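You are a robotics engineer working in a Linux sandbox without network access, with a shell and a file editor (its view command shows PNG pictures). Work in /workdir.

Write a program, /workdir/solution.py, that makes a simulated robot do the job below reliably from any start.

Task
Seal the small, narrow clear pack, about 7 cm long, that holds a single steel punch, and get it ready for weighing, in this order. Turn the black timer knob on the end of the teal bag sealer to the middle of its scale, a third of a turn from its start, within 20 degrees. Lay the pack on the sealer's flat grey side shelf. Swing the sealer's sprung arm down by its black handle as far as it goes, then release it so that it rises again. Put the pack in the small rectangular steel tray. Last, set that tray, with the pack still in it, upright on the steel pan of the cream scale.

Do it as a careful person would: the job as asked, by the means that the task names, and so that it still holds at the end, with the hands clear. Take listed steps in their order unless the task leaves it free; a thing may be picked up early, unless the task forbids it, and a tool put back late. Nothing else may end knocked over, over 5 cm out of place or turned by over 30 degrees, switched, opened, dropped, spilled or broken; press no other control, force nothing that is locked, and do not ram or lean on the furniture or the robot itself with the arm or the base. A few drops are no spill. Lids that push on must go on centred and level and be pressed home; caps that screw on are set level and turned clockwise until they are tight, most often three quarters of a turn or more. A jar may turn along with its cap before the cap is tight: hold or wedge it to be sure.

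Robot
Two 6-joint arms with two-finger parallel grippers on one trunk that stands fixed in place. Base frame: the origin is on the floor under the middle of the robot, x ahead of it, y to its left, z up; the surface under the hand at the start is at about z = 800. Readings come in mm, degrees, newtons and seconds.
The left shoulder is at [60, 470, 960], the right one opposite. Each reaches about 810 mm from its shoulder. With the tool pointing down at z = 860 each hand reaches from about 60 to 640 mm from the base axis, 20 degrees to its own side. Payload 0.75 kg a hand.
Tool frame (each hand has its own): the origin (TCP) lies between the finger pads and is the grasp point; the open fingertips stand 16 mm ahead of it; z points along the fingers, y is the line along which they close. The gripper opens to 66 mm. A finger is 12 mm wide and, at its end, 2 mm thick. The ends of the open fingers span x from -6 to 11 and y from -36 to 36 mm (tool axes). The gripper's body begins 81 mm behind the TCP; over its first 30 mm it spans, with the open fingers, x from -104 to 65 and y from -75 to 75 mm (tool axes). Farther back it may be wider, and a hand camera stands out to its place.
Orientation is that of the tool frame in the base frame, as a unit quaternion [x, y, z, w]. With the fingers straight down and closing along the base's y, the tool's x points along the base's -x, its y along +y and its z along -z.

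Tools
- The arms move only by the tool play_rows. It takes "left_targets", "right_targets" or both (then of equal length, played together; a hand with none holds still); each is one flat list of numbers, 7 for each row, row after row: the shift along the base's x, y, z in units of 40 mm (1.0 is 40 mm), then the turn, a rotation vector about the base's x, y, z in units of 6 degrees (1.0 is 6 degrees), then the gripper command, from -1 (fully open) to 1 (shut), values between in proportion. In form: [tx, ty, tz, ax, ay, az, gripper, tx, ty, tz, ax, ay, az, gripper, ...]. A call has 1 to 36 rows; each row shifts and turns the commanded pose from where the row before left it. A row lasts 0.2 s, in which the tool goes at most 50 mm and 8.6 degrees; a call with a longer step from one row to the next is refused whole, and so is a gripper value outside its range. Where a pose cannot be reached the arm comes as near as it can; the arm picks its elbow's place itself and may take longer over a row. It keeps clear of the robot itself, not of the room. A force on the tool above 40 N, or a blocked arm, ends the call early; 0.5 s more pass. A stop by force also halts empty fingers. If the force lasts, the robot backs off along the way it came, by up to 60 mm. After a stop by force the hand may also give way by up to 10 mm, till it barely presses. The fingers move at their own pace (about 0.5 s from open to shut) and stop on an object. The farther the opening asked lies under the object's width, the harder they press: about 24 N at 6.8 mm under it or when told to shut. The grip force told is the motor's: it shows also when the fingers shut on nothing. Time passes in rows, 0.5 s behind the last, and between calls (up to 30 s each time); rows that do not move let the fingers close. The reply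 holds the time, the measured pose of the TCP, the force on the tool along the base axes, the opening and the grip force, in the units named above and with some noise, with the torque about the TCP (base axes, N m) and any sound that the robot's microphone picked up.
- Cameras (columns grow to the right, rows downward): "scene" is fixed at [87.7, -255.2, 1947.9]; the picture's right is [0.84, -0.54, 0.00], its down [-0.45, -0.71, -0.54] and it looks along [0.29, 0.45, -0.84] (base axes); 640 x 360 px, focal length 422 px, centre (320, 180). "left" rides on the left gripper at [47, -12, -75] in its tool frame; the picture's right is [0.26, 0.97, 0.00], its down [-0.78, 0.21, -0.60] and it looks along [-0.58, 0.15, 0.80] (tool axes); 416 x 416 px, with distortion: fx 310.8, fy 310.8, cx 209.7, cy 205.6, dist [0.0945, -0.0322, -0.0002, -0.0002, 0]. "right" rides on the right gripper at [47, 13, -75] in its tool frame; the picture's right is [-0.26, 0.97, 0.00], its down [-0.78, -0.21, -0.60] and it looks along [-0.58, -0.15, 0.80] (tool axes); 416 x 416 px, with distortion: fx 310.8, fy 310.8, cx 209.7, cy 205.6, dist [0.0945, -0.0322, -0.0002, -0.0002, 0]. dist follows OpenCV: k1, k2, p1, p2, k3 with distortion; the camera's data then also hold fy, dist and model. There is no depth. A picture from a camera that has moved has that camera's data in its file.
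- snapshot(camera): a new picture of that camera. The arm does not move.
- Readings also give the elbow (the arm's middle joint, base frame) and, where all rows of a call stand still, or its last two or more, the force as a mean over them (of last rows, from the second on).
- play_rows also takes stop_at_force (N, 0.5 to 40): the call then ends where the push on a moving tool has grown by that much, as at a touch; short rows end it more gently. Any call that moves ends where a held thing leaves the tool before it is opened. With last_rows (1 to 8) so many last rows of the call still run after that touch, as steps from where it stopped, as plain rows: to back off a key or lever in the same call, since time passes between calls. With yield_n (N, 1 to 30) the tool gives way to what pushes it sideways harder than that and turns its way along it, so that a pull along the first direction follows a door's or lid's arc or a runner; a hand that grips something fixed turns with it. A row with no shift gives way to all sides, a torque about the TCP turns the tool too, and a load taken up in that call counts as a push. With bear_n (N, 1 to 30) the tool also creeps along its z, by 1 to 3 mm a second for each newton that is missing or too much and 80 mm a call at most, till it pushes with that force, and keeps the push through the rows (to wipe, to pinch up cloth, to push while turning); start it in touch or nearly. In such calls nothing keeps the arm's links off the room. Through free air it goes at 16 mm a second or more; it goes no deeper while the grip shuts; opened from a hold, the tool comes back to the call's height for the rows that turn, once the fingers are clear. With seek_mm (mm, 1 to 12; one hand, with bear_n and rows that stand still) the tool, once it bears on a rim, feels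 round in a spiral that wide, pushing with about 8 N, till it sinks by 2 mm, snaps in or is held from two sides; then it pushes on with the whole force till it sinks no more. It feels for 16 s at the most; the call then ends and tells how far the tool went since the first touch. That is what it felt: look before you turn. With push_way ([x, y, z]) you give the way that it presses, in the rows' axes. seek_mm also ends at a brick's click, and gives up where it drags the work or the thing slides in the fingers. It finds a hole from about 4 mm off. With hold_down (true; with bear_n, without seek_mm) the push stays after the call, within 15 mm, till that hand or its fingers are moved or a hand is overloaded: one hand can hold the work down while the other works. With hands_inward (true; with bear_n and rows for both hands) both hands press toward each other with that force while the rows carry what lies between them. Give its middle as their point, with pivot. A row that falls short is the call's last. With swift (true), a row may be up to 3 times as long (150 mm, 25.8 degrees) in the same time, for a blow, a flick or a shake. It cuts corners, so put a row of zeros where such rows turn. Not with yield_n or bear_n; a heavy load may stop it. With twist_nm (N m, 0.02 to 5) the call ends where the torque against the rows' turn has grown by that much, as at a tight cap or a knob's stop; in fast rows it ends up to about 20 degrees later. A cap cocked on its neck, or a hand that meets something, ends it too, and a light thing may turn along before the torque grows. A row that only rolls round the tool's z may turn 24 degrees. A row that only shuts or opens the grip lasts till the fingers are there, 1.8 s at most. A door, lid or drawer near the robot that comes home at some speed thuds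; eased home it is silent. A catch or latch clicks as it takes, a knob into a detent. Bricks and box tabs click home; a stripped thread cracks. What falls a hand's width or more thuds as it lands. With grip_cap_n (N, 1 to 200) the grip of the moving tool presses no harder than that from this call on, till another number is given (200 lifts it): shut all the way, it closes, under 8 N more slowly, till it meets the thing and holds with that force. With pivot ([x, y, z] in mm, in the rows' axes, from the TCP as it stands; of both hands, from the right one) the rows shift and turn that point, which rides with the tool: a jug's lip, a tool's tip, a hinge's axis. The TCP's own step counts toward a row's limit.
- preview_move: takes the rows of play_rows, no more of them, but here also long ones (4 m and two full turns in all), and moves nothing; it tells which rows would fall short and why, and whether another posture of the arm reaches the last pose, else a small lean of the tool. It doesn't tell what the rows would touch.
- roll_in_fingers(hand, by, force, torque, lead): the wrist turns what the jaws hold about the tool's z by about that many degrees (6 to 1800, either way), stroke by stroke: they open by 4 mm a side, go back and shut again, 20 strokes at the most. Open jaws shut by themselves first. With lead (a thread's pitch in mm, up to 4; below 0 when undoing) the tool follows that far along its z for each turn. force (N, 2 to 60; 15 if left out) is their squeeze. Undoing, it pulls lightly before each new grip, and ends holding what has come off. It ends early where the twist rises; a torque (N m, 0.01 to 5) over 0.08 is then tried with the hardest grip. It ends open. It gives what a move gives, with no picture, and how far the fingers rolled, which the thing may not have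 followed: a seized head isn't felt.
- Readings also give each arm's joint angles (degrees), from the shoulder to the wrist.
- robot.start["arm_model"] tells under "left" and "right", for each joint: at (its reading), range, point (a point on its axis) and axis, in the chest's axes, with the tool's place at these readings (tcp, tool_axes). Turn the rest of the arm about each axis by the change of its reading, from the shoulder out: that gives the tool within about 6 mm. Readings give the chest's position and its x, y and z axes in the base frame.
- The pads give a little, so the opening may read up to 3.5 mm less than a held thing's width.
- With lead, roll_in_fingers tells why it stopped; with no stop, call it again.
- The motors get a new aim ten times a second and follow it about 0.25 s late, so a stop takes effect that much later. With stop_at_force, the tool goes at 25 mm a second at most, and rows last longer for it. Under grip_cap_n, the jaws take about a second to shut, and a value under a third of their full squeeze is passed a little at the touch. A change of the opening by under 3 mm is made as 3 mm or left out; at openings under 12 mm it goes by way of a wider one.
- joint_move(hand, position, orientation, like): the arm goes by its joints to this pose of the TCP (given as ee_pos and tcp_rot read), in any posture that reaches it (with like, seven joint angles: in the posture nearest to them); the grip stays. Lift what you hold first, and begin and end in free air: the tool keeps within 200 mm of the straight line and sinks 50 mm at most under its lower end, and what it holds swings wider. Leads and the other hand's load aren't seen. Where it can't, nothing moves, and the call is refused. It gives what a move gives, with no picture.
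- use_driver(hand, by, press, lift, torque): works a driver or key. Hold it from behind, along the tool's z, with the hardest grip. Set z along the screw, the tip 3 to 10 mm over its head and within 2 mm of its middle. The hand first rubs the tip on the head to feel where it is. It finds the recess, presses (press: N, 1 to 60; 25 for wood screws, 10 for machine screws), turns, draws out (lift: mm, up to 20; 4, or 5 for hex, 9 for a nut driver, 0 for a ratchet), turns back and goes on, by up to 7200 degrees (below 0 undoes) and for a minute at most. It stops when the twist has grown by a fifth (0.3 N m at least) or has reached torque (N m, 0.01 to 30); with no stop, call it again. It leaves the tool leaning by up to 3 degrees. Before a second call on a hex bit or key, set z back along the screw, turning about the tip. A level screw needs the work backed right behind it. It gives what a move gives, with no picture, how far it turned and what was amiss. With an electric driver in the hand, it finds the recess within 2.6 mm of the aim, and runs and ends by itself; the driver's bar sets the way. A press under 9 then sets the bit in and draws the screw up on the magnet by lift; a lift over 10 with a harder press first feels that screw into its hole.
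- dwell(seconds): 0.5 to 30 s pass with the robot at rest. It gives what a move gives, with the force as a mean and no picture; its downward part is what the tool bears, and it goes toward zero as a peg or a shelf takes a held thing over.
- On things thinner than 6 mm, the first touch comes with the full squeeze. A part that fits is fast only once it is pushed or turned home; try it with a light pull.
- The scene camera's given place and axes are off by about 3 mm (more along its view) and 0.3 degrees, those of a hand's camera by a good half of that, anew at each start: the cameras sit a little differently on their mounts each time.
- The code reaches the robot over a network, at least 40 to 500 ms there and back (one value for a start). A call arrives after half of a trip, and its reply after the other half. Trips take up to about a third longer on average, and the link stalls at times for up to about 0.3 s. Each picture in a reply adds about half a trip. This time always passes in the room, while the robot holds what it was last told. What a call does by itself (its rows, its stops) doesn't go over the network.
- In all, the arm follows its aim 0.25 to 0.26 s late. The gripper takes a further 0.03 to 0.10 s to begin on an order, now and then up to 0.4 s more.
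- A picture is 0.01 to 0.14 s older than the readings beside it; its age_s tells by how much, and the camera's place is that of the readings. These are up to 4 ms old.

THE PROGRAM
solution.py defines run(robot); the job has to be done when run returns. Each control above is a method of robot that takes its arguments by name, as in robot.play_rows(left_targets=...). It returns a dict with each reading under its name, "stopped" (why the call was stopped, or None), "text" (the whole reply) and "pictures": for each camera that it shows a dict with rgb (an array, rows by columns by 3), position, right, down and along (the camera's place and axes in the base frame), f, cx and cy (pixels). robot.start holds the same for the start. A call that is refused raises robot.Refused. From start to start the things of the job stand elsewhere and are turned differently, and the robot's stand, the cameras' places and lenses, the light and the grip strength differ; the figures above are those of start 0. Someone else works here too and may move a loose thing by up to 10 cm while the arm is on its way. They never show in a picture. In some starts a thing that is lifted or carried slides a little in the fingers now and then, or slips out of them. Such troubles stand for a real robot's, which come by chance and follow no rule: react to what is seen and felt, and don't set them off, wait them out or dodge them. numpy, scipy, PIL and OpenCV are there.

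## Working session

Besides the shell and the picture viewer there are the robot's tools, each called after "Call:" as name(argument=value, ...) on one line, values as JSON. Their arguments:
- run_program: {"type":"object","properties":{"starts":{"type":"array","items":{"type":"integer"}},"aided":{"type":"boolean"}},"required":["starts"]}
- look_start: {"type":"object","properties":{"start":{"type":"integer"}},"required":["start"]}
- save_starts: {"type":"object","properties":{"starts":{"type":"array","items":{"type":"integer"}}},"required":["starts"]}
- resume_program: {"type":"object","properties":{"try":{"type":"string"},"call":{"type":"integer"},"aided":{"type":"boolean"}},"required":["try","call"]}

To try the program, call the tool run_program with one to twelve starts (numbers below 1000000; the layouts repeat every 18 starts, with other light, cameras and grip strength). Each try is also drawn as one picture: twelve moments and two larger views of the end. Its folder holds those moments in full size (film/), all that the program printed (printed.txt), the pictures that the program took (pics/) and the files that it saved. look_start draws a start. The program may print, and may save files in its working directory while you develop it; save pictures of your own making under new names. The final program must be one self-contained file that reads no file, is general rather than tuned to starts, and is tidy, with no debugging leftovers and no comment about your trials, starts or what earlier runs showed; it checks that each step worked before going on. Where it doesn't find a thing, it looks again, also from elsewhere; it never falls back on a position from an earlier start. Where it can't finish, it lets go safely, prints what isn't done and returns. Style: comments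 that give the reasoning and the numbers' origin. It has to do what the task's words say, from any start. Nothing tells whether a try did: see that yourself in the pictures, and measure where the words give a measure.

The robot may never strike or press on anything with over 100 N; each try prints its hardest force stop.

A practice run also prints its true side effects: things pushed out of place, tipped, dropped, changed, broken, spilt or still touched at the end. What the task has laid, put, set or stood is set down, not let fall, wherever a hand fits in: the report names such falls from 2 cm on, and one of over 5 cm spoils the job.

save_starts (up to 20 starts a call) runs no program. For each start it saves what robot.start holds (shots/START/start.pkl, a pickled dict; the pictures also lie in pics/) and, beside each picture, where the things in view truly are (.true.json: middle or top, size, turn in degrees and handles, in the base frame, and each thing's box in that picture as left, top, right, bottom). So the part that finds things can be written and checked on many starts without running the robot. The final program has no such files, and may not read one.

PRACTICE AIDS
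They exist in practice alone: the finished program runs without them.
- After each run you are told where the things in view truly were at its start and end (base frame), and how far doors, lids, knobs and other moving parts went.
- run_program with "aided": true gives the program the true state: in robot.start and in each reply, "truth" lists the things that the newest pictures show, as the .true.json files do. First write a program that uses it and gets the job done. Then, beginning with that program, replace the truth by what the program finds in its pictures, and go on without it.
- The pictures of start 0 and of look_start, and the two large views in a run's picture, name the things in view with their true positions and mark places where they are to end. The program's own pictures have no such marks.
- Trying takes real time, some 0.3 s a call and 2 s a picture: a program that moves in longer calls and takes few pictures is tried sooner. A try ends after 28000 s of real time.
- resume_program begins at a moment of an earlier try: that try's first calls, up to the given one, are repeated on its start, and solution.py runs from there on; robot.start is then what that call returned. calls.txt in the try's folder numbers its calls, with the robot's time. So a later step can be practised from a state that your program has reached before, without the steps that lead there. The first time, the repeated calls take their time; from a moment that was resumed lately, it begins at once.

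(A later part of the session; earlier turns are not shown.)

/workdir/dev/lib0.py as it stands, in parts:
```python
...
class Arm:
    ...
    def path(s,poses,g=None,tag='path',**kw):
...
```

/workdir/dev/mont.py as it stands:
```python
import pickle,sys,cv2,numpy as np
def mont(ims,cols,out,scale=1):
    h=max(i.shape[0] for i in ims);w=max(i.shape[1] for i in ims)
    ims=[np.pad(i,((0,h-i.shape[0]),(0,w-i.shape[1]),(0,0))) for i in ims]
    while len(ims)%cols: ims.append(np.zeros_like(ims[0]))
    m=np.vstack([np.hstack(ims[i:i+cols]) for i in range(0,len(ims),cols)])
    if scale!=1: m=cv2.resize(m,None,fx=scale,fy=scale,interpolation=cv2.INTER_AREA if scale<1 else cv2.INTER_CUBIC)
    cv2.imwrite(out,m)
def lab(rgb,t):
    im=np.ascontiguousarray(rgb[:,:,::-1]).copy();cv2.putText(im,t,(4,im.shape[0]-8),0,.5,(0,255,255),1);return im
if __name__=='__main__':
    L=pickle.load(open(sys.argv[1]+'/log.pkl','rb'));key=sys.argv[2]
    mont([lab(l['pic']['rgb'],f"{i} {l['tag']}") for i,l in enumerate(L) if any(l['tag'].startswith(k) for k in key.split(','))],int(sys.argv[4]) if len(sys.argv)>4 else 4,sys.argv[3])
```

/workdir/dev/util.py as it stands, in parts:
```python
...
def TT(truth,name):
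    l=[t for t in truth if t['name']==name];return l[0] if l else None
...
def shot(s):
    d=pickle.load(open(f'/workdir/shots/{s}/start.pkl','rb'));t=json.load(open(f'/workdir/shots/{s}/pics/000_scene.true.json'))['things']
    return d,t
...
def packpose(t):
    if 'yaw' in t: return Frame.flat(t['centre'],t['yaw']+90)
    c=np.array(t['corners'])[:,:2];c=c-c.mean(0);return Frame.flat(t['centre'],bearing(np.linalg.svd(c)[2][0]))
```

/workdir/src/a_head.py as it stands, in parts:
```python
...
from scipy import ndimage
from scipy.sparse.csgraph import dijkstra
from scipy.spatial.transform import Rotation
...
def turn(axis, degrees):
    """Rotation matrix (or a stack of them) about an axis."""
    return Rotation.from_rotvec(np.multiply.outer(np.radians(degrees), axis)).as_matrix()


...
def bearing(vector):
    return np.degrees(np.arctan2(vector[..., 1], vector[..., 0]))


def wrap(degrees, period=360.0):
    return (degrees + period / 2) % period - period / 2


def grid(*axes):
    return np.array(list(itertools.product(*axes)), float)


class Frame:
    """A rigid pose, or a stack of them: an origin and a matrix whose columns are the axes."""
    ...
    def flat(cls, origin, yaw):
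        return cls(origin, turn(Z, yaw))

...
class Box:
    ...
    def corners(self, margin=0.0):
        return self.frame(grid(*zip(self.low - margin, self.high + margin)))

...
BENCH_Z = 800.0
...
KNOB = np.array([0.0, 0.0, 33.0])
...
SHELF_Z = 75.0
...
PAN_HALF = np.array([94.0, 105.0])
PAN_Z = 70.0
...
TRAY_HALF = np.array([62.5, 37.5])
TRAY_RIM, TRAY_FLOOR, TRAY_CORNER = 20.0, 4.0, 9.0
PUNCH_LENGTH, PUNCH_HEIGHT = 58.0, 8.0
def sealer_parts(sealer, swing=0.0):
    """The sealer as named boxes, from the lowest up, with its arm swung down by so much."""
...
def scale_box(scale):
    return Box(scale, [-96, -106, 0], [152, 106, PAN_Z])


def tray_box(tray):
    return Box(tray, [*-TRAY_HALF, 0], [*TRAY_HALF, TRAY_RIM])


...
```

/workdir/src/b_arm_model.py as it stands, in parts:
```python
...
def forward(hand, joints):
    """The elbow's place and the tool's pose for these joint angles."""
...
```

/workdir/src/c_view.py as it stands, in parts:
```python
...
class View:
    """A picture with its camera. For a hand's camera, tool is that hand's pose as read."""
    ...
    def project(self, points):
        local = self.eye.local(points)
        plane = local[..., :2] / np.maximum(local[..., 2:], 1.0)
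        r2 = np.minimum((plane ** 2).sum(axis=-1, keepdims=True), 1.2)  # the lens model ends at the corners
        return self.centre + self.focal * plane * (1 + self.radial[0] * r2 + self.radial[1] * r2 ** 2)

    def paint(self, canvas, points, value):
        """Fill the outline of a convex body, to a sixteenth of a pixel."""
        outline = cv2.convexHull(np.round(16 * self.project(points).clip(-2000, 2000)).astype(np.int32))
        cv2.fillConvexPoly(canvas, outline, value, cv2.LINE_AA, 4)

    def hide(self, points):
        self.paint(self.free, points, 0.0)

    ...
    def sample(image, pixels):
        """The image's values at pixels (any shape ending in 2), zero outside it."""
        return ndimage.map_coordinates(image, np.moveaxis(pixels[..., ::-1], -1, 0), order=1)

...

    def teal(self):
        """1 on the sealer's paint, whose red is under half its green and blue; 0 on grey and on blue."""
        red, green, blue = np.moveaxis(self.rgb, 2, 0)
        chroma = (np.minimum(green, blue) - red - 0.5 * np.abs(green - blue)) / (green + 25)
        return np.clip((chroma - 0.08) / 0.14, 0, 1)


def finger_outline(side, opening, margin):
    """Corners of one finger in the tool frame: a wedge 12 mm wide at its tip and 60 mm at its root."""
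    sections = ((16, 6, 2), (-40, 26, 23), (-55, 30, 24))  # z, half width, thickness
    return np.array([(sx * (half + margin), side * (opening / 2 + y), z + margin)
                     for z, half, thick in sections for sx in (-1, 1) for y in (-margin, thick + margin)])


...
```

View /workdir/pics/a.png

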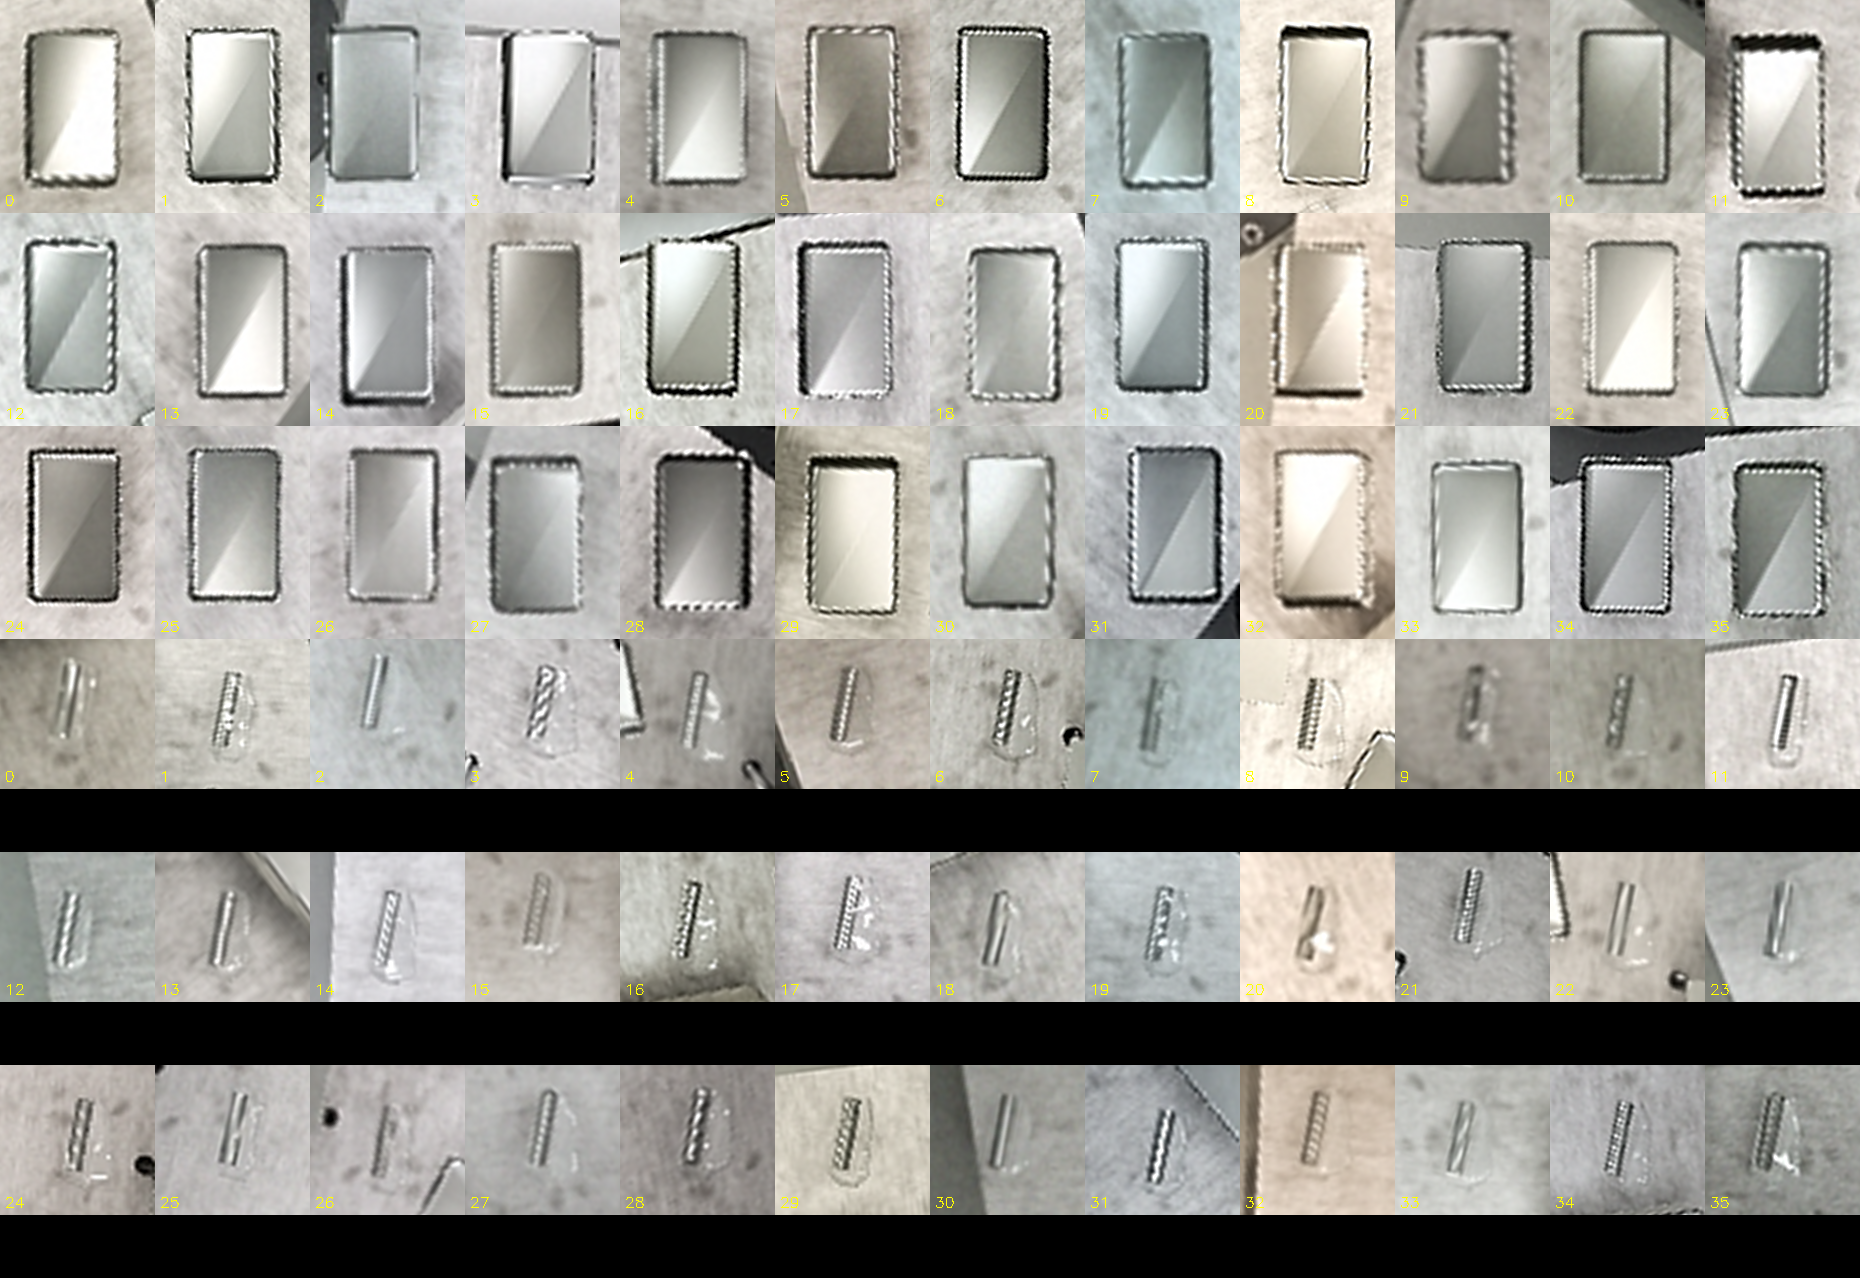

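View /workdir/pics/b.png

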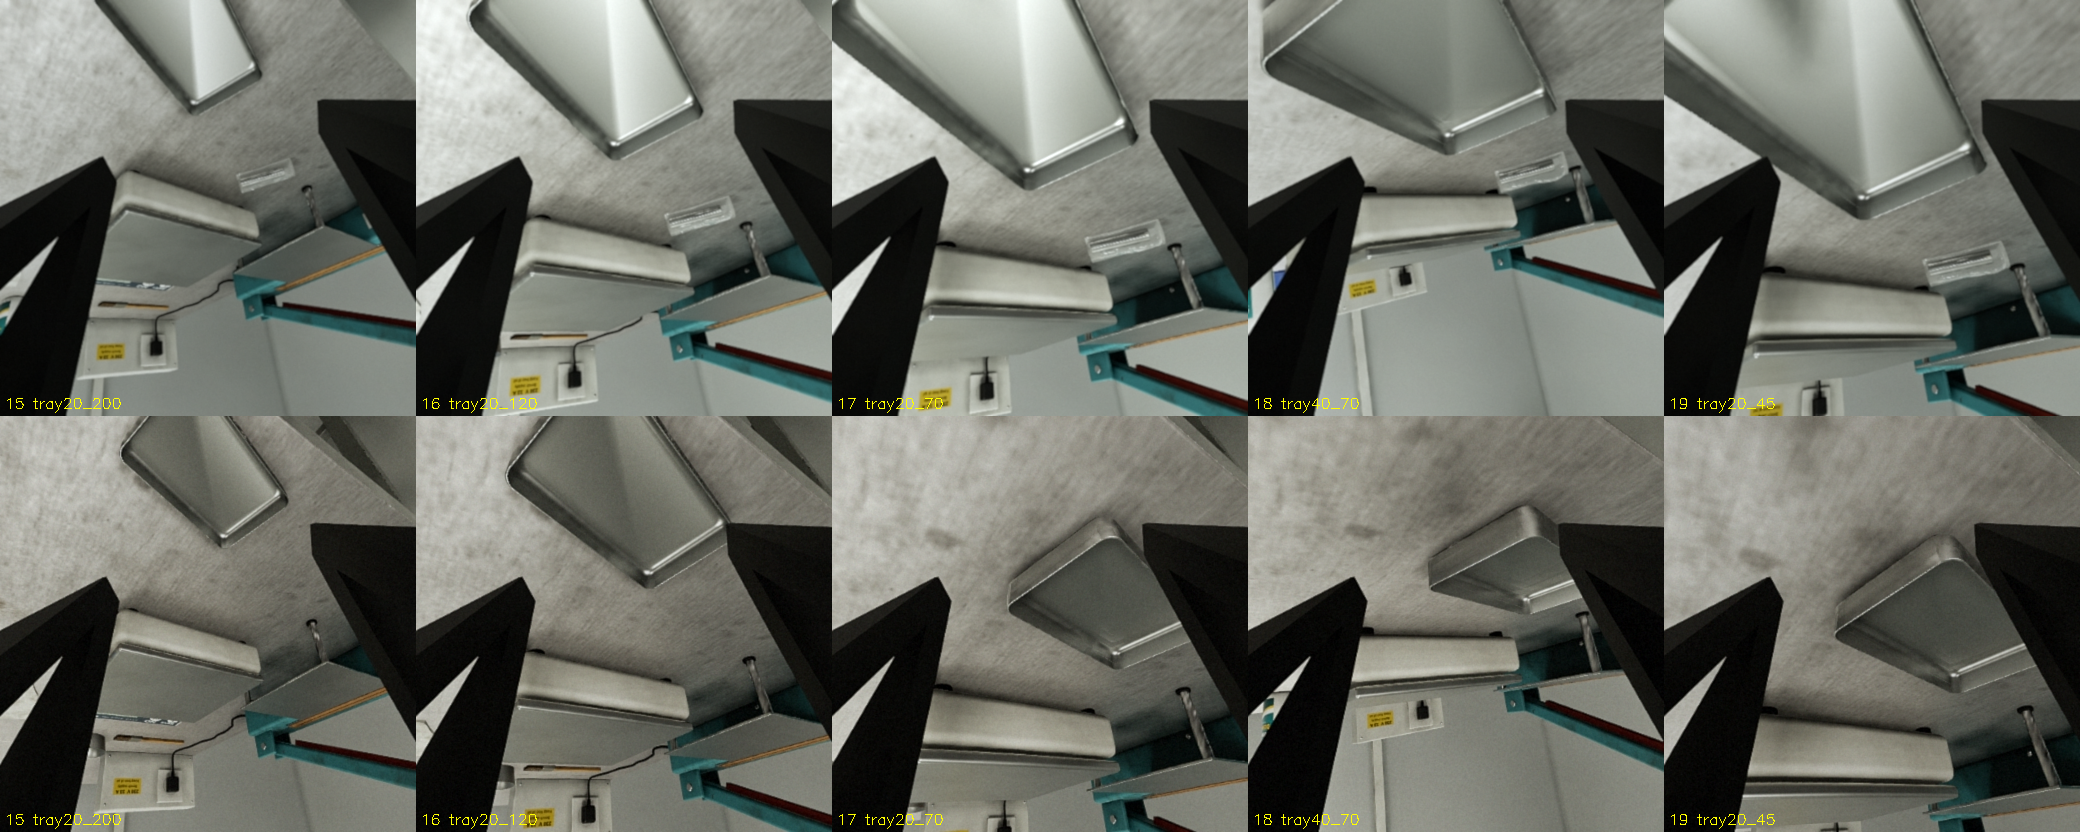

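```bash
cd /workdir && cat > src/d_finders.py <<'E'


def find_sealer(view):
    """Fit the sealer's boxes to the teal and the black in the scene picture."""
    teal = view.teal() * view.free
    count, labels, stats, _ = cv2.connectedComponentsWithStats(cv2.dilate(np.uint8(teal > 0.5), np.ones((7, 7))))
    if count < 2:
        return None
    blob = (labels == 1 + stats[1:, cv2.CC_STAT_AREA].argmax()) & (teal > 0.5)
    spots = view.on_level(np.argwhere(blob)[:, ::-1], BENCH_Z + SHELF_Z)
    middle = spots.mean(axis=0) - SHELF_Z * Z
    length = np.linalg.eigh(np.cov(spots[:, :2].T))[1][:, 1]
    black = np.clip((np.median(view.grey) - view.grey - 0.4) / 0.4, 0, 1) * (1 - teal)

    def pose(numbers):  # it turns about its middle, which keeps the three numbers independent
        return Frame.flat(middle + [*numbers[:2], 0], numbers[2] / 3) * Frame(-210 * X)

    def overlap(numbers):
        paint, dark = np.zeros((2, *teal.shape), np.uint8)
        for name, box in sealer_parts(pose(numbers)).items():
            view.paint(paint, box.corners(), 255 * (name in ("body", "hinge", "lever")))
            view.paint(dark, box.corners(), 255 * (name in ("knob", "handle")))
        agree = (paint * (2 * teal - 1) + dark * (2 * black - 1)) * view.free
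        return agree.sum() / max((paint * view.free).sum(), 1), agree.sum()

    starts = [(x, y, 3 * (bearing(length) + yaw)) for x, y in grid((-30, 0, 30), (-30, 0, 30))
              for yaw in (-8, 0, 8, 172, 180, 188)]
    best = np.array(max(starts, key=lambda numbers: overlap(numbers)[1]))
    for size in (20, 5):
        best = minimize(lambda numbers: -overlap(numbers)[1], best, method="Nelder-Mead",
                        options={"initial_simplex": best + size * np.vstack([-np.ones(3) / 3, np.eye(3)]),
                                 "xatol": 0.3, "fatol": np.inf}).x
    return pose(best) if overlap(best)[0] > 0.5 else None


class TopView:
    """A square of one level as if seen from straight above; rows run along the frame's x."""

    def __init__(self, view, frame, half, pixel):
        marks = np.arange(-half, half + pixel, pixel)
        self.pixel = pixel
        self.points = frame.origin + marks[:, None, None] * frame.axes[:, 0] + marks[:, None] * frame.axes[:, 1]
        self.pixels = view.project(self.points).astype(np.float32)
        self.seen = cv2.erode(np.float32(self.of(view.free) > 0.99), np.ones((3, 3)))

    def of(self, image):
        return cv2.remap(image, self.pixels, None, cv2.INTER_LINEAR)

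    def slopes(self, image):
        """How steeply the image changes along x and along y, for each mm."""
        return [np.abs(slope) for slope in np.gradient(self.of(image), self.pixel)]

    def mean(self, image, x, y, length, width, unseen=0.0):
        """For each spot, the mean over a rectangle whose middle lies at x, y from it."""
        size = [2 * int(side / self.pixel / 2) + 1 for side in (width, length)]
        mean = cv2.blur(np.float32(np.where(self.seen, image, unseen)), size)
        return np.roll(mean, (-round(x / self.pixel), -round(y / self.pixel)), axis=(0, 1))


def sweep(view, centre, radius, rim, yaws, pixel, rate):
    """Rate every place within radius of centre at every yaw; returns (rating, pose) of the peaks, best first.

    Rim is how far beyond a place the rating looks.
    """
    peaks = []
    for yaw in yaws:
        top = TopView(view, Frame.flat(centre, yaw), radius + rim, pixel)
        rating = np.float32(rate(top))
        peak = (rating == cv2.dilate(rating, np.ones((15, 15)))) & (rating > 0)
        peak &= np.linalg.norm(top.points - centre, axis=2) <= radius
        peaks += [(value, point, yaw) for value, point in zip(rating[peak], top.points[peak])]
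    kept = []
    for value, point, yaw in sorted(peaks, key=lambda peak: -peak[0]):
        if all(np.linalg.norm(point - other.origin) > 25 for _, other in kept):
            kept.append((value, Frame.flat(point, yaw)))
            if len(kept) == 6:
                break
    return kept


def rate_outline(top, image, across, along, plain):
    """How well straight edges show, on the whole and at their weakest.

    Across lists the edges that cross x, each as (x, y, length); along, those that run with it.
    Plain is the slope of an edge that leaves no doubt.
    """
    by_x, by_y = top.slopes(image)
    edge_x, edge_y = (np.clip((a - b) / plain, 0, 1) for a, b in ((by_x, by_y), (by_y, by_x)))
    wide = 2 * top.pixel
    sides = [top.mean(edge_x, x, y, wide, length, 0.15) for x, y, length in across]
    sides += [top.mean(edge_y, x, y, length, wide, 0.15) for x, y, length in along]
    return np.exp(np.mean(np.log(np.array(sides) + 0.02), axis=0))


def find_scale(view, centre, radius):
    """The scale in the scene picture, by its pan's four edges and the outline of the keys beside it."""
    x, y = PAN_HALF

    def rate(top):
        return rate_outline(top, view.grey, [(-x, 0, 190), (x, 0, 190), (148, 0, 190)],
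                            [(0, -y, 170), (0, y, 170), (121, -y, 45), (121, y, 45)], 0.03)

    centre = np.r_[centre[:2], BENCH_Z + PAN_Z - 5]
    peaks = sweep(view, centre, radius, 190, np.arange(0, 360, 4), 4.0, rate)
    return [(rating, pose + (5 - PAN_Z) * Z) for rating, pose in peaks]


def find_trays(view, centre, radius, yaws, pixel):
    """Places where the tray may stand on the level of centre, by the four straight parts of its rim."""
    x, y = TRAY_HALF - 1

    def rate(top):
        return rate_outline(top, view.grey, [(-x, 0, 56), (x, 0, 56)],
                            [(sx * 27, sy * y, 54) for sx in (-1, 1) for sy in (-1, 1)], 0.03)

    return [(rating, pose + -TRAY_RIM * Z) for rating, pose in sweep(view, centre + TRAY_RIM * Z, radius, 75, yaws, pixel, rate)]


def find_packs(view, centre, radius):
    """Places where the pack may lie on the level of centre, in the scene picture.

    There the film hardly shows, but the punch's highlights make a bar of fine detail with calm all round.
    """
    detail = view.grey - cv2.GaussianBlur(view.grey, (0, 0), 1.2)
    detail = np.sqrt(cv2.GaussianBlur(detail ** 2, (0, 0), 0.7))
    calm = np.median(detail[view.free > 0.99])

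    def rate(top):
        busy = np.log(top.of(detail) + calm)
        quiet = np.log(2 * calm)
        bar = [top.mean(busy, x, 0, 20, 10, quiet) for x in (-19, 0, 19)]
        ends = [top.mean(busy, x, 0, 16, 12, quiet) for x in (-48, 48)]
        sides = [top.mean(busy, 0, y, 50, 8, quiet) for y in (-17, 17)]
        inside = (np.min(bar, axis=0) + np.mean(bar, axis=0)) / 2
        return inside - (np.max(ends, axis=0) + np.mean(sides, axis=0)) / 2

    peaks = sweep(view, centre + PUNCH_HEIGHT * Z, radius, 60, np.arange(0, 180, 7.5), 2.0, rate)
    return [(rating, pose + -PUNCH_HEIGHT * Z) for rating, pose in peaks]
E
python3 - <<'E'
s=open('/workdir/src/a_head.py').read()
s=s.replace("from scipy.sparse.csgraph","from scipy.optimize import minimize\nfrom scipy.sparse.csgraph")
open('/workdir/src/a_head.py','w').write(s)
s=open('/workdir/src/c_view.py').read()
s=s.replace('''    def paint(self''','''    def on_level(self, pixels, height):
        """Where the rays of pixels meet a level; for the scene camera, which has no distortion."""
        rays = np.c_[(pixels - self.centre) / self.focal, np.ones(len(pixels))] @ self.eye.axes.T
        return self.eye.origin + rays * (height - self.eye.origin[2]) / rays[:, 2:]

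    def paint(self''')
open('/workdir/src/c_view.py','w').write(s)
E
cat > dev/t.py <<'E'
import sys,time;sys.path.insert(0,'/workdir/dev')
from util import *
for s in range(36):
    d,t=shot(s);v=View(d['pictures']['scene'])
    k=np.array(TT(t,'sealing time dial')['centre'])-KNOB
    t0=time.time();f=find_sealer(v);t1=time.time()
    if f is None: print(s,'none');continue
    for b in sealer_parts(f).values(): v.hide(b.corners(4))
    sc=find_scale(v,np.array([600,0,0]),330);t2=time.time()
    v.hide(scale_box(sc[0][1]).corners(6))
    tr=find_trays(v,np.array([450,0,800.]),400,np.arange(0,180,4),2.5);t3=time.time()
    v.hide(tray_box(tr[0][1]).corners(5));v.hide(FURNITURE['deck'].corners(10))
    pk=find_packs(v,np.array([450,0,800.]),400);t4=time.time()
    T=TT(t,'small parts tray');P=packpose(TT(t,'wrapped punch'))
    rank=[i for i,(r,p) in enumerate(pk) if np.linalg.norm((p.origin-P.origin)[:2])<25]
    print(s,(f.origin-k)[:2],round(f.yaw,1),'| scale',(sc[0][1].origin-k-[283,-299,0])[:2],round(sc[0][1].yaw),'%.2f %.2f'%(sc[0][0],sc[1][0]),'| tray',(tr[0][1].origin-T['centre'])[:2],round(wrap(tr[0][1].yaw-T['yaw'],180)),'%.2f %.2f'%(tr[0][0],tr[1][0]),
      '| pack',rank,(pk[0][1].origin-P.origin)[:2],round(wrap(pk[0][1].yaw-P.yaw,180)),'%.2f %.2f'%(pk[0][0],pk[1][0]),pk[1][1].origin[:2],np.diff([t0,t1,t2,t3,t4]))
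E
python3 dev/t.py
```

```text
0 [ 7.4 -0.9] 1.2 | scale [10. -1.] 0 0.63 0.35 | tray [ 5.9 -0.6] -1 0.85 0.30 | pack [3] [-173.5 -255.3] -52 1.72 1.68 [ 309.6 -132.9] [0.2 1.  1.2 0.6]
1 [0.5 2.4] 0.4 | scale [2. 3.] 0 0.69 0.41 | tray [1.6 0.9] 0 0.76 0.45 | pack [2] [117.9 385.4] -25 1.74 1.68 [419.4 380.7] [0.1 0.8 1.  0.7]
2 [-16.7  -4.4] 1.0 | scale [-10.  -1.] 0 0.58 0.34 | tray [-13.5   1.7] -5 0.59 0.49 | pack [0] [-24.1   1.8] -16 1.64 1.40 [642. 346.] [0.2 0.9 1.  0.7]
3 none
4 [ 0.7 -0.2] 0.8 | scale [ 4. -1.] 0 0.61 0.33 | tray [-2.8 -0.7] -2 0.72 0.45 | pack [5] [-66.2 349.6] 78 1.96 1.84 [362.8 364.5] [0.2 0.8 1.  0.7]
5 [-2.2  6.2] 0.1 | scale [0. 7.] 0 0.55 0.39 | tray [2.2 2.6] 1 0.66 0.41 | pack [1] [475. 227.] -68 1.79 1.63 [314.2 -19.3] [0.2 0.8 0.8 0.7]
6 [-0.5 13.7] -1.1 | scale [ 2. -1.] 0 0.60 0.39 | tray [-1.8  3.2] -1 0.87 0.56 | pack [1] [-76. 328.] 82 1.97 1.82 [463.6  -3.8] [0.2 0.8 0.9 0.7]
7 [-8.6 -2.2] 1.4 | scale [-2. -1.] 0 0.57 0.37 | tray [-3.3 -1.9] 1 0.81 0.55 | pack [1] [ 64.6 402.8] 82 1.99 1.08 [438.4 -26.7] [0.2 0.8 0.9 0.7]
8 [-5.3 -3.7] 0.2 | scale [-1.4 -3.2] 4 0.47 0.32 | tray [-6.7  1.1] 0 0.74 0.55 | pack [4] [381.4 199.2] -2 2.67 2.59 [497.1 342.8] [0.2 0.8 0.8 0.7]
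9 [  819.  -1333.6] 68.2 | scale [-2. -5.] 0 0.58 0.36 | tray [-4.9 -3.2] 1 0.68 0.51 | pack [] [-150.6 -190.8] -8 1.58 1.44 [302.7 -37.4] [0.2 1.  1.  0.8]
10 [ 2.4 -4.8] 1.2 | scale [ 6. -5.] 0 0.66 0.40 | tray [ 3.7 -1.5] 0 0.86 0.34 | pack [2] [-125.5 -221.1] 88 1.45 1.44 [281.8 -67.8] [0.2 0.9 1.4 0.8]
11 none
12 [ -9.1 -10.7] 1.2 | scale [-2. -5.] 0 0.63 0.38 | tray [-4.8 -3.9] -2 0.79 0.54 | pack [] [ 278.9 -401.9] -6 0.74 0.49 [802.8 -72.1] [0.2 1.1 1.2 1. ]
13 [-9.1 -5.6] 0.8 | scale [-7.1 -4. ] -4 0.62 0.39 | tray [-8.5 -5. ] 1 0.75 0.39 | pack [0] [-7.   4.9] -12 1.87 1.47 [275.4 -83.5] [0.2 1.1 1.4 0.8]
14 [ 8.9 -7.1] -0.1 | scale [ 8. -3.] 0 0.62 0.38 | tray [ 1.6 -4.2] 2 0.73 0.42 | pack [0] [-0.8 -4.6] -10 1.70 1.48 [231.6 112.3] [0.2 0.9 1.  0.8]
15 [-2.1  4.9] 1.2 | scale [ 5.5 12.3] -4 0.48 0.29 | tray [0.7 6.3] 1 0.84 0.72 | pack [0] [-6.8 10.9] -10 1.29 0.79 [504.  60.] [0.2 0.9 1.3 0.8]
16 [-3.4  4.3] -0.6 | scale [ 0. -7.] 0 0.62 0.36 | tray [-2.  -3.9] 2 0.83 0.49 | pack [0] [-9.4 -4.9] -12 1.80 1.74 [374.5 359.2] [0.2 0.8 1.2 0.9]
17 [-1.3  1. ] -0.6 | scale [ 0. -3.] 0 0.38 0.32 | tray [ 0.2 -7.7] 1 0.68 0.62 | pack [0, 4] [  6.2 -11.1] -16 1.73 0.80 [ 732.2 -277.2] [0.2 1.  1.2 0.9]
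18 [-7.   0.8] 1.4 | scale [-2.  3.] 0 0.65 0.38 | tray [-4.2  5.3] 3 0.61 0.54 | pack [0] [-0.8 13.3] -7 1.37 0.72 [ 617.3 -139. ] [0.2 0.9 1.1 0.9]
19 [-1.7  0.7] 0.6 | scale [-2. -1.] 0 0.66 0.39 | tray [-1.9  1.1] 0 0.74 0.62 | pack [2] [ 12.4 418.2] -25 1.86 1.79 [308. 342.] [0.2 1.  1.3 0.9]Traceback (most recent call last):
  File "/workdir/dev/t.py", line 5, in <module>
    k=np.array(TT(t,'sealing time dial')['centre'])-KNOB
               ~~~~~~~~~~~~~~~~~~~~~~~~~^^^^^^^^^^
TypeError: 'NoneType' object is not subscriptable
```

```bash
cd /workdir && python3 - <<'E'
import sys;sys.path.insert(0,'dev')
from util import *
ims=[]
for s in (3,9,11,12,17,20):
    d,t=shot(s);v=View(d['pictures']['scene'])
    print(s,[x['name'] for x in t])
    ims+=[lab(d['pictures']['scene']['rgb'],str(s))]
    im=ims[-1];im[v.teal()>.5]=(0,0,255)
mont(ims,3,'pics/a.png')
E
```

```text
3 ['sealing time dial', 'wrapped punch', 'sealer tray', 'sealer arm', 'parts tray', 'small parts tray', 'scale pan']
9 ['sealing time dial', 'wrapped punch', 'sealer tray', 'sealer arm', 'parts tray', 'small parts tray', 'scale pan', 'inspection stamp']
11 ['sealing time dial', 'wrapped punch', 'sealer arm', 'parts tray', 'small parts tray', 'scale pan']
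12 ['sealing time dial', 'wrapped punch', 'sealer tray', 'sealer arm', 'parts tray', 'small parts tray', 'scale pan', 'inspection stamp']
17 ['sealing time dial', 'wrapped punch', 'sealer tray', 'sealer arm', 'parts tray', 'small parts tray', 'scale pan', 'inspection stamp']
20 ['wrapped punch', 'sealer tray', 'sealer arm', 'parts tray', 'small parts tray', 'scale pan']
```

View /workdir/pics/a.png

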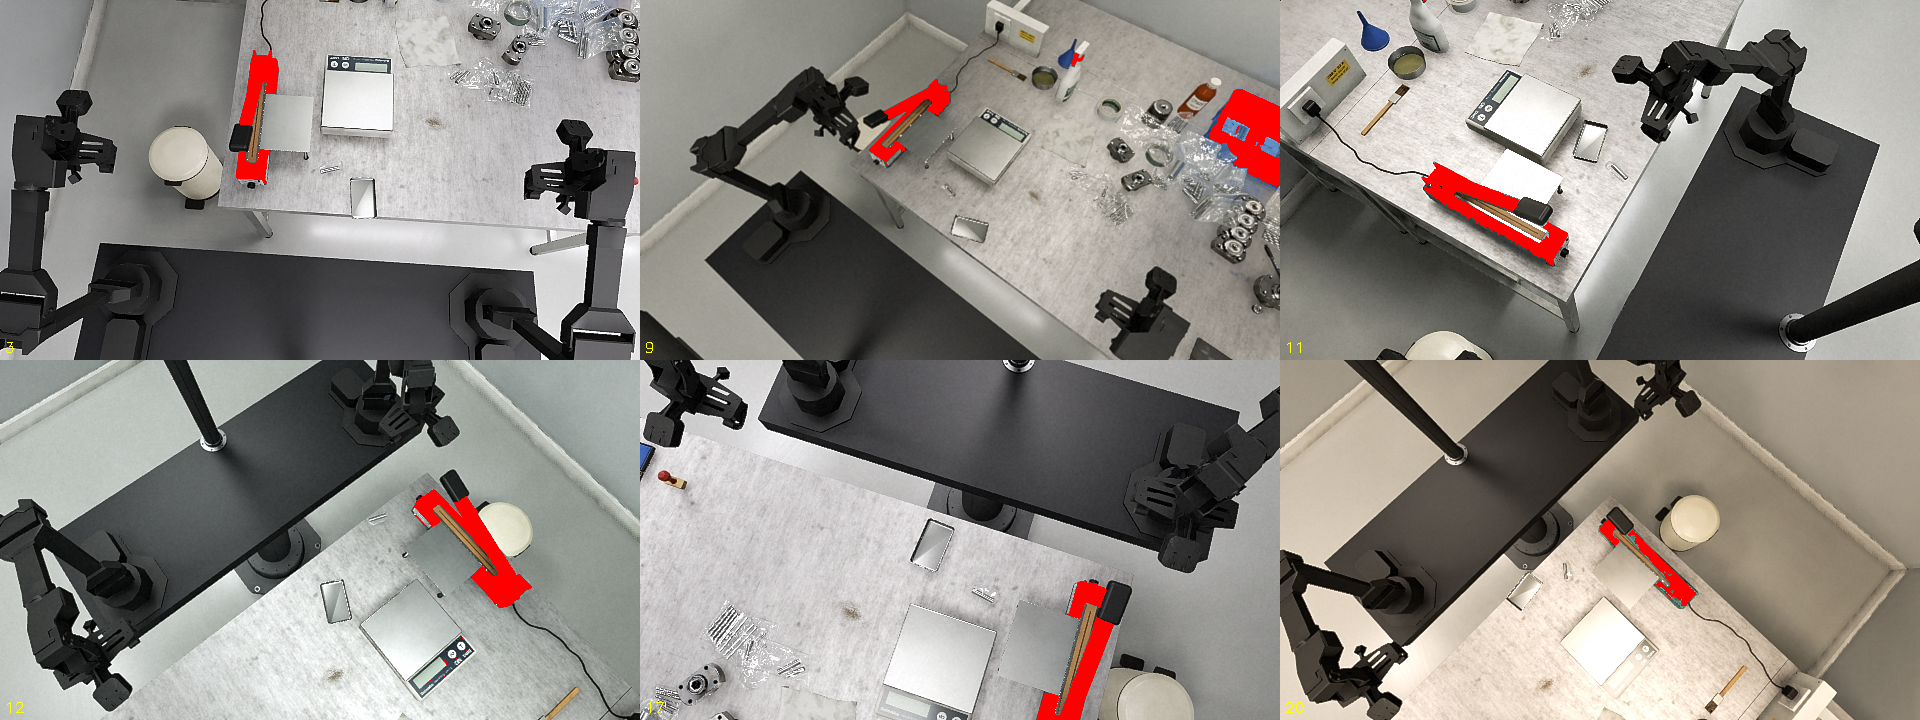

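```bash
cd /workdir && cat > dev/t.py <<'E'
import sys,time;sys.path.insert(0,'/workdir/dev')
from util import *
for s in (0,3,7,8,9,11,12,20,32,22,19):
    d,t=shot(s);v=View(d['pictures']['scene'])
    k=np.array(TT(t,'sealer arm')['pivot'])-HINGE
    g=np.median(v.rgb.reshape(-1,3)/ (v.rgb.reshape(-1,3).mean(1,keepdims=True)+1),axis=0)
    rgb=v.rgb/g
    f=lambda p:np.array([v.sample(rgb[...,c],v.project(np.array([p]))) for c in range(3)]).ravel()
    print(s,g.round(2).tolist(),f(k+[30,0,71]),f(k+[250,0,170]),f(k+[345,-30,71]),'handle',f(k+HANDLE_TOP),'bench',f(k+[30,-100,0]), rgb[110,620] if s==9 else '')
E
python3 dev/t.py
```

```text
0 [1.0299999713897705, 1.0099999904632568, 0.9399999976158142] [ 67.5 146.2 157.3] [ 61.3 125.1 133.1] [ 50.1 104.  110. ] handle [23.7 23.2 22.5] bench [157.6 155.7 156.8] 
3 [1.0, 0.9900000095367432, 0.9900000095367432] [ 65.8 134.2 144. ] [ 62.9 127.2 133.4] [ 64.8 117.7 123.9] handle [27.6 28.9 29.4] bench [198.6 197.8 196.7] 
7 [0.9399999976158142, 1.0299999713897705, 1.0099999904632568] [ 56.7 115.7 122.9] [47.9 95.7 99.3] [48.2 91.8 95.3] handle [17.4 17.8 17.7] bench [158.3 153.5 155.3] 
8 [1.0399999618530273, 1.0099999904632568, 0.9300000071525574] [64.8 63.4 58.7] [ 87.1 151.9 155.2] [ 87.5 131.3 133.2] handle [64.  62.  57.3] bench [242.9 244.9 250.7] 
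9 [1.0199999809265137, 1.0, 0.949999988079071] [ 61.2 131.1 139.1] [66.6 93.5 93.5] [37.9 76.5 78.9] handle [16.3 17.9 16.8] bench [138.7 137.9 136.6] [ 19.6 126.5 217.9]
11 [1.0099999904632568, 1.0, 0.9700000286102295] [121.8 175.2 180.3] [ 80.7 147.1 151.9] [108.7 160.8 166.9] handle [62.6 62.  57.8] bench [252.7 253.6 259.4] 
12 [0.9800000190734863, 1.0099999904632568, 0.9900000095367432] [ 77.4 159.9 170.7] [ 75.  116.9 117.8] [46.5 92.8 98. ] handle [32.2 34.5 34.5] bench [167.3 168.4 167.9] 
20 [1.0800000429153442, 1.0, 0.8899999856948853] [ 83.  147.7 157.2] [ 80.1 147.9 154.2] [ 77.7 122.5 125.8] handle [51.3 49.3 47.1] bench [205.3 205.1 212.4] 
32 [1.090000033378601, 1.0, 0.8799999952316284] [ 64.6 134.  143.3] [ 61.6 120.  127.4] [ 63.9 119.  125.2] handle [26.4 24.2 22.5] bench [184.2 186.7 190.3] 
22 [1.0299999713897705, 1.0, 0.9399999976158142] [ 69.2 140.4 149.3] [ 67.1 136.  144.2] [ 54.1 105.6 111. ] handle [32.  32.8 32.8] bench [174.4 172.3 173.1] 
19 [0.949999988079071, 1.0099999904632568, 1.0099999904632568] [ 61.8 132.  140.9] [ 64.6 129.2 136.4] [ 45.2  94.5 100.1] handle [28.2 30.7 31.7] bench [174.3 173.  173. ] 
```

```bash
cd /workdir && python3 - <<'E'
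s=open('/workdir/src/c_view.py').read()
a=s.index('    def teal(self)');b=s.index('def finger_outline')
s=s[:a]+'''    def teal(self):
        """1 on the sealer's paint, which has half as much red as green and about as much blue; 0 on grey or blue."""
        cast = np.median((self.rgb + 1) / (self.rgb.mean(axis=2, keepdims=True) + 1), axis=(0, 1))  # the room is grey
        red, green, blue = np.moveaxis(self.rgb / cast, 2, 0)
        chroma = (green - red - 1.5 * np.abs(blue - 1.05 * green)) / (green + 25)
        return np.clip((chroma - 0.04) / 0.16, 0, 1)


'''+s[b:]
open('/workdir/src/c_view.py','w').write(s)
E
cat > dev/t.py <<'E'
import sys,time;sys.path.insert(0,'/workdir/dev')
from util import *
S=[]
for s in range(36):
    d,t=shot(s);v=View(d['pictures']['scene'])
    k=np.array(TT(t,'sealer arm')['pivot'])-HINGE
    for h in HANDS:
        q=np.delete(d[h+'_joint angles'],2)*JOINT_SIGNS[h];e,tl=forward(h,q)
        v.hide(Box(tl,[-115,-80,-240],[70,80,20]).corners())
    teal=v.teal();black=np.clip((np.median(v.grey)-v.grey-.4)/.4,0,1)*(1-teal)
    S.append([v,k,np.float32((2*teal-1)*v.free),np.float32((2*black-1)*v.free),np.zeros(2)])
D=dict(bx0=9,bx1=409,by=41,bz0=4,bz1=71,jx0=59,jx1=319,jy=17,hx0=359,hx1=407,hy=25,hz=115,lx1=15,ly=18,lz0=-15,lz1=12,ax0=-385,ax1=-303,ay=26,az0=-4,az1=24,sx0=99,sx1=279)
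def parts(f,D):
    lever=f*Frame(HINGE,turn(Y,22))
    return {"knob": Box(f, [-8, -11, 22], [8, 11, 44]),"body":Box(f,[D['bx0'],-D['by'],D['bz0']],[D['bx1'],D['by'],D['bz1']]),
    "shelf":Box(f,[D['sx0'],-164,72],[D['sx1'],-18,75]),"jaw":Box(f,[D['jx0'],-D['jy'],71],[D['jx1'],D['jy'],76]),"hinge":Box(f,[D['hx0'],-D['hy'],71],[D['hx1'],D['hy'],D['hz']]),
    "lever":Box(lever,[-305,-D['ly'],D['lz0']],[D['lx1'],D['ly'],D['lz1']]),"handle":Box(lever,[D['ax0'],-D['ay'],D['az0']],[D['ax1'],D['ay'],D['az1']])}
def sc(e,D,off):
    v,k,T,B,_=e;p=np.zeros((360,640),np.uint8);d=p.copy()
    for n,b in parts(Frame(k+[*off,0]),D).items():
        c=b.corners();v.paint(p,c,255*(n in('body','hinge','lever')));v.paint(d,c,255*(n in('knob','handle')))
    return (cv2.sumElems(p*T)[0]+cv2.sumElems(d*B)[0])/255
for it in range(5):
    for e in S:
        for st in (4,2,1):
            e[4]=max((e[4]+st*g for g in grid((-1,0,1),(-1,0,1))),key=lambda o:sc(e,D,o))
    for n in D:
        st=4 if it<2 else 2 if it<3 else 1
        D[n]=max((D[n]+x for x in(0,-st,st)),key=lambda x:sum(sc(e,{**D,n:x},e[4]) for e in S))
    print(D,np.mean([e[4] for e in S],0),np.std([e[4] for e in S],0),flush=True)
E
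python3 dev/t.py
```

```text
{'bx0': 13, 'bx1': 405, 'by': 37, 'bz0': 8, 'bz1': 75, 'jx0': 59, 'jx1': 319, 'jy': 17, 'hx0': 359, 'hx1': 403, 'hy': 25, 'hz': 111, 'lx1': 15, 'ly': 14, 'lz0': -11, 'lz1': 8, 'ax0': -381, 'ax1': -307, 'ay': 22, 'az0': 0, 'az1': 20, 'sx0': 103, 'sx1': 279} [-1.3  1. ] [4.8 4.5]
{'bx0': 13, 'bx1': 405, 'by': 37, 'bz0': 8, 'bz1': 71, 'jx0': 59, 'jx1': 319, 'jy': 13, 'hx0': 355, 'hx1': 399, 'hy': 25, 'hz': 111, 'lx1': 15, 'ly': 14, 'lz0': -7, 'lz1': 8, 'ax0': -381, 'ax1': -307, 'ay': 18, 'az0': 0, 'az1': 20, 'sx0': 103, 'sx1': 279} [-1.1  1.1] [5.  4.6]
{'bx0': 13, 'bx1': 407, 'by': 37, 'bz0': 10, 'bz1': 71, 'jx0': 59, 'jx1': 319, 'jy': 15, 'hx0': 357, 'hx1': 397, 'hy': 27, 'hz': 109, 'lx1': 15, 'ly': 14, 'lz0': -9, 'lz1': 8, 'ax0': -381, 'ax1': -307, 'ay': 20, 'az0': 2, 'az1': 20, 'sx0': 101, 'sx1': 277} [-0.9  1.1] [4.8 4.6]
{'bx0': 12, 'bx1': 407, 'by': 38, 'bz0': 11, 'bz1': 70, 'jx0': 59, 'jx1': 318, 'jy': 15, 'hx0': 357, 'hx1': 396, 'hy': 28, 'hz': 108, 'lx1': 14, 'ly': 14, 'lz0': -9, 'lz1': 8, 'ax0': -381, 'ax1': -307, 'ay': 20, 'az0': 2, 'az1': 19, 'sx0': 101, 'sx1': 277} [-0.6  0.9] [5.  4.4]
{'bx0': 12, 'bx1': 406, 'by': 38, 'bz0': 12, 'bz1': 71, 'jx0': 59, 'jx1': 317, 'jy': 15, 'hx0': 358, 'hx1': 395, 'hy': 28, 'hz': 107, 'lx1': 14, 'ly': 14, 'lz0': -9, 'lz1': 8, 'ax0': -381, 'ax1': -307, 'ay': 20, 'az0': 2, 'az1': 19, 'sx0': 100, 'sx1': 277} [-0.4  0.9] [4.9 4.4]
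```

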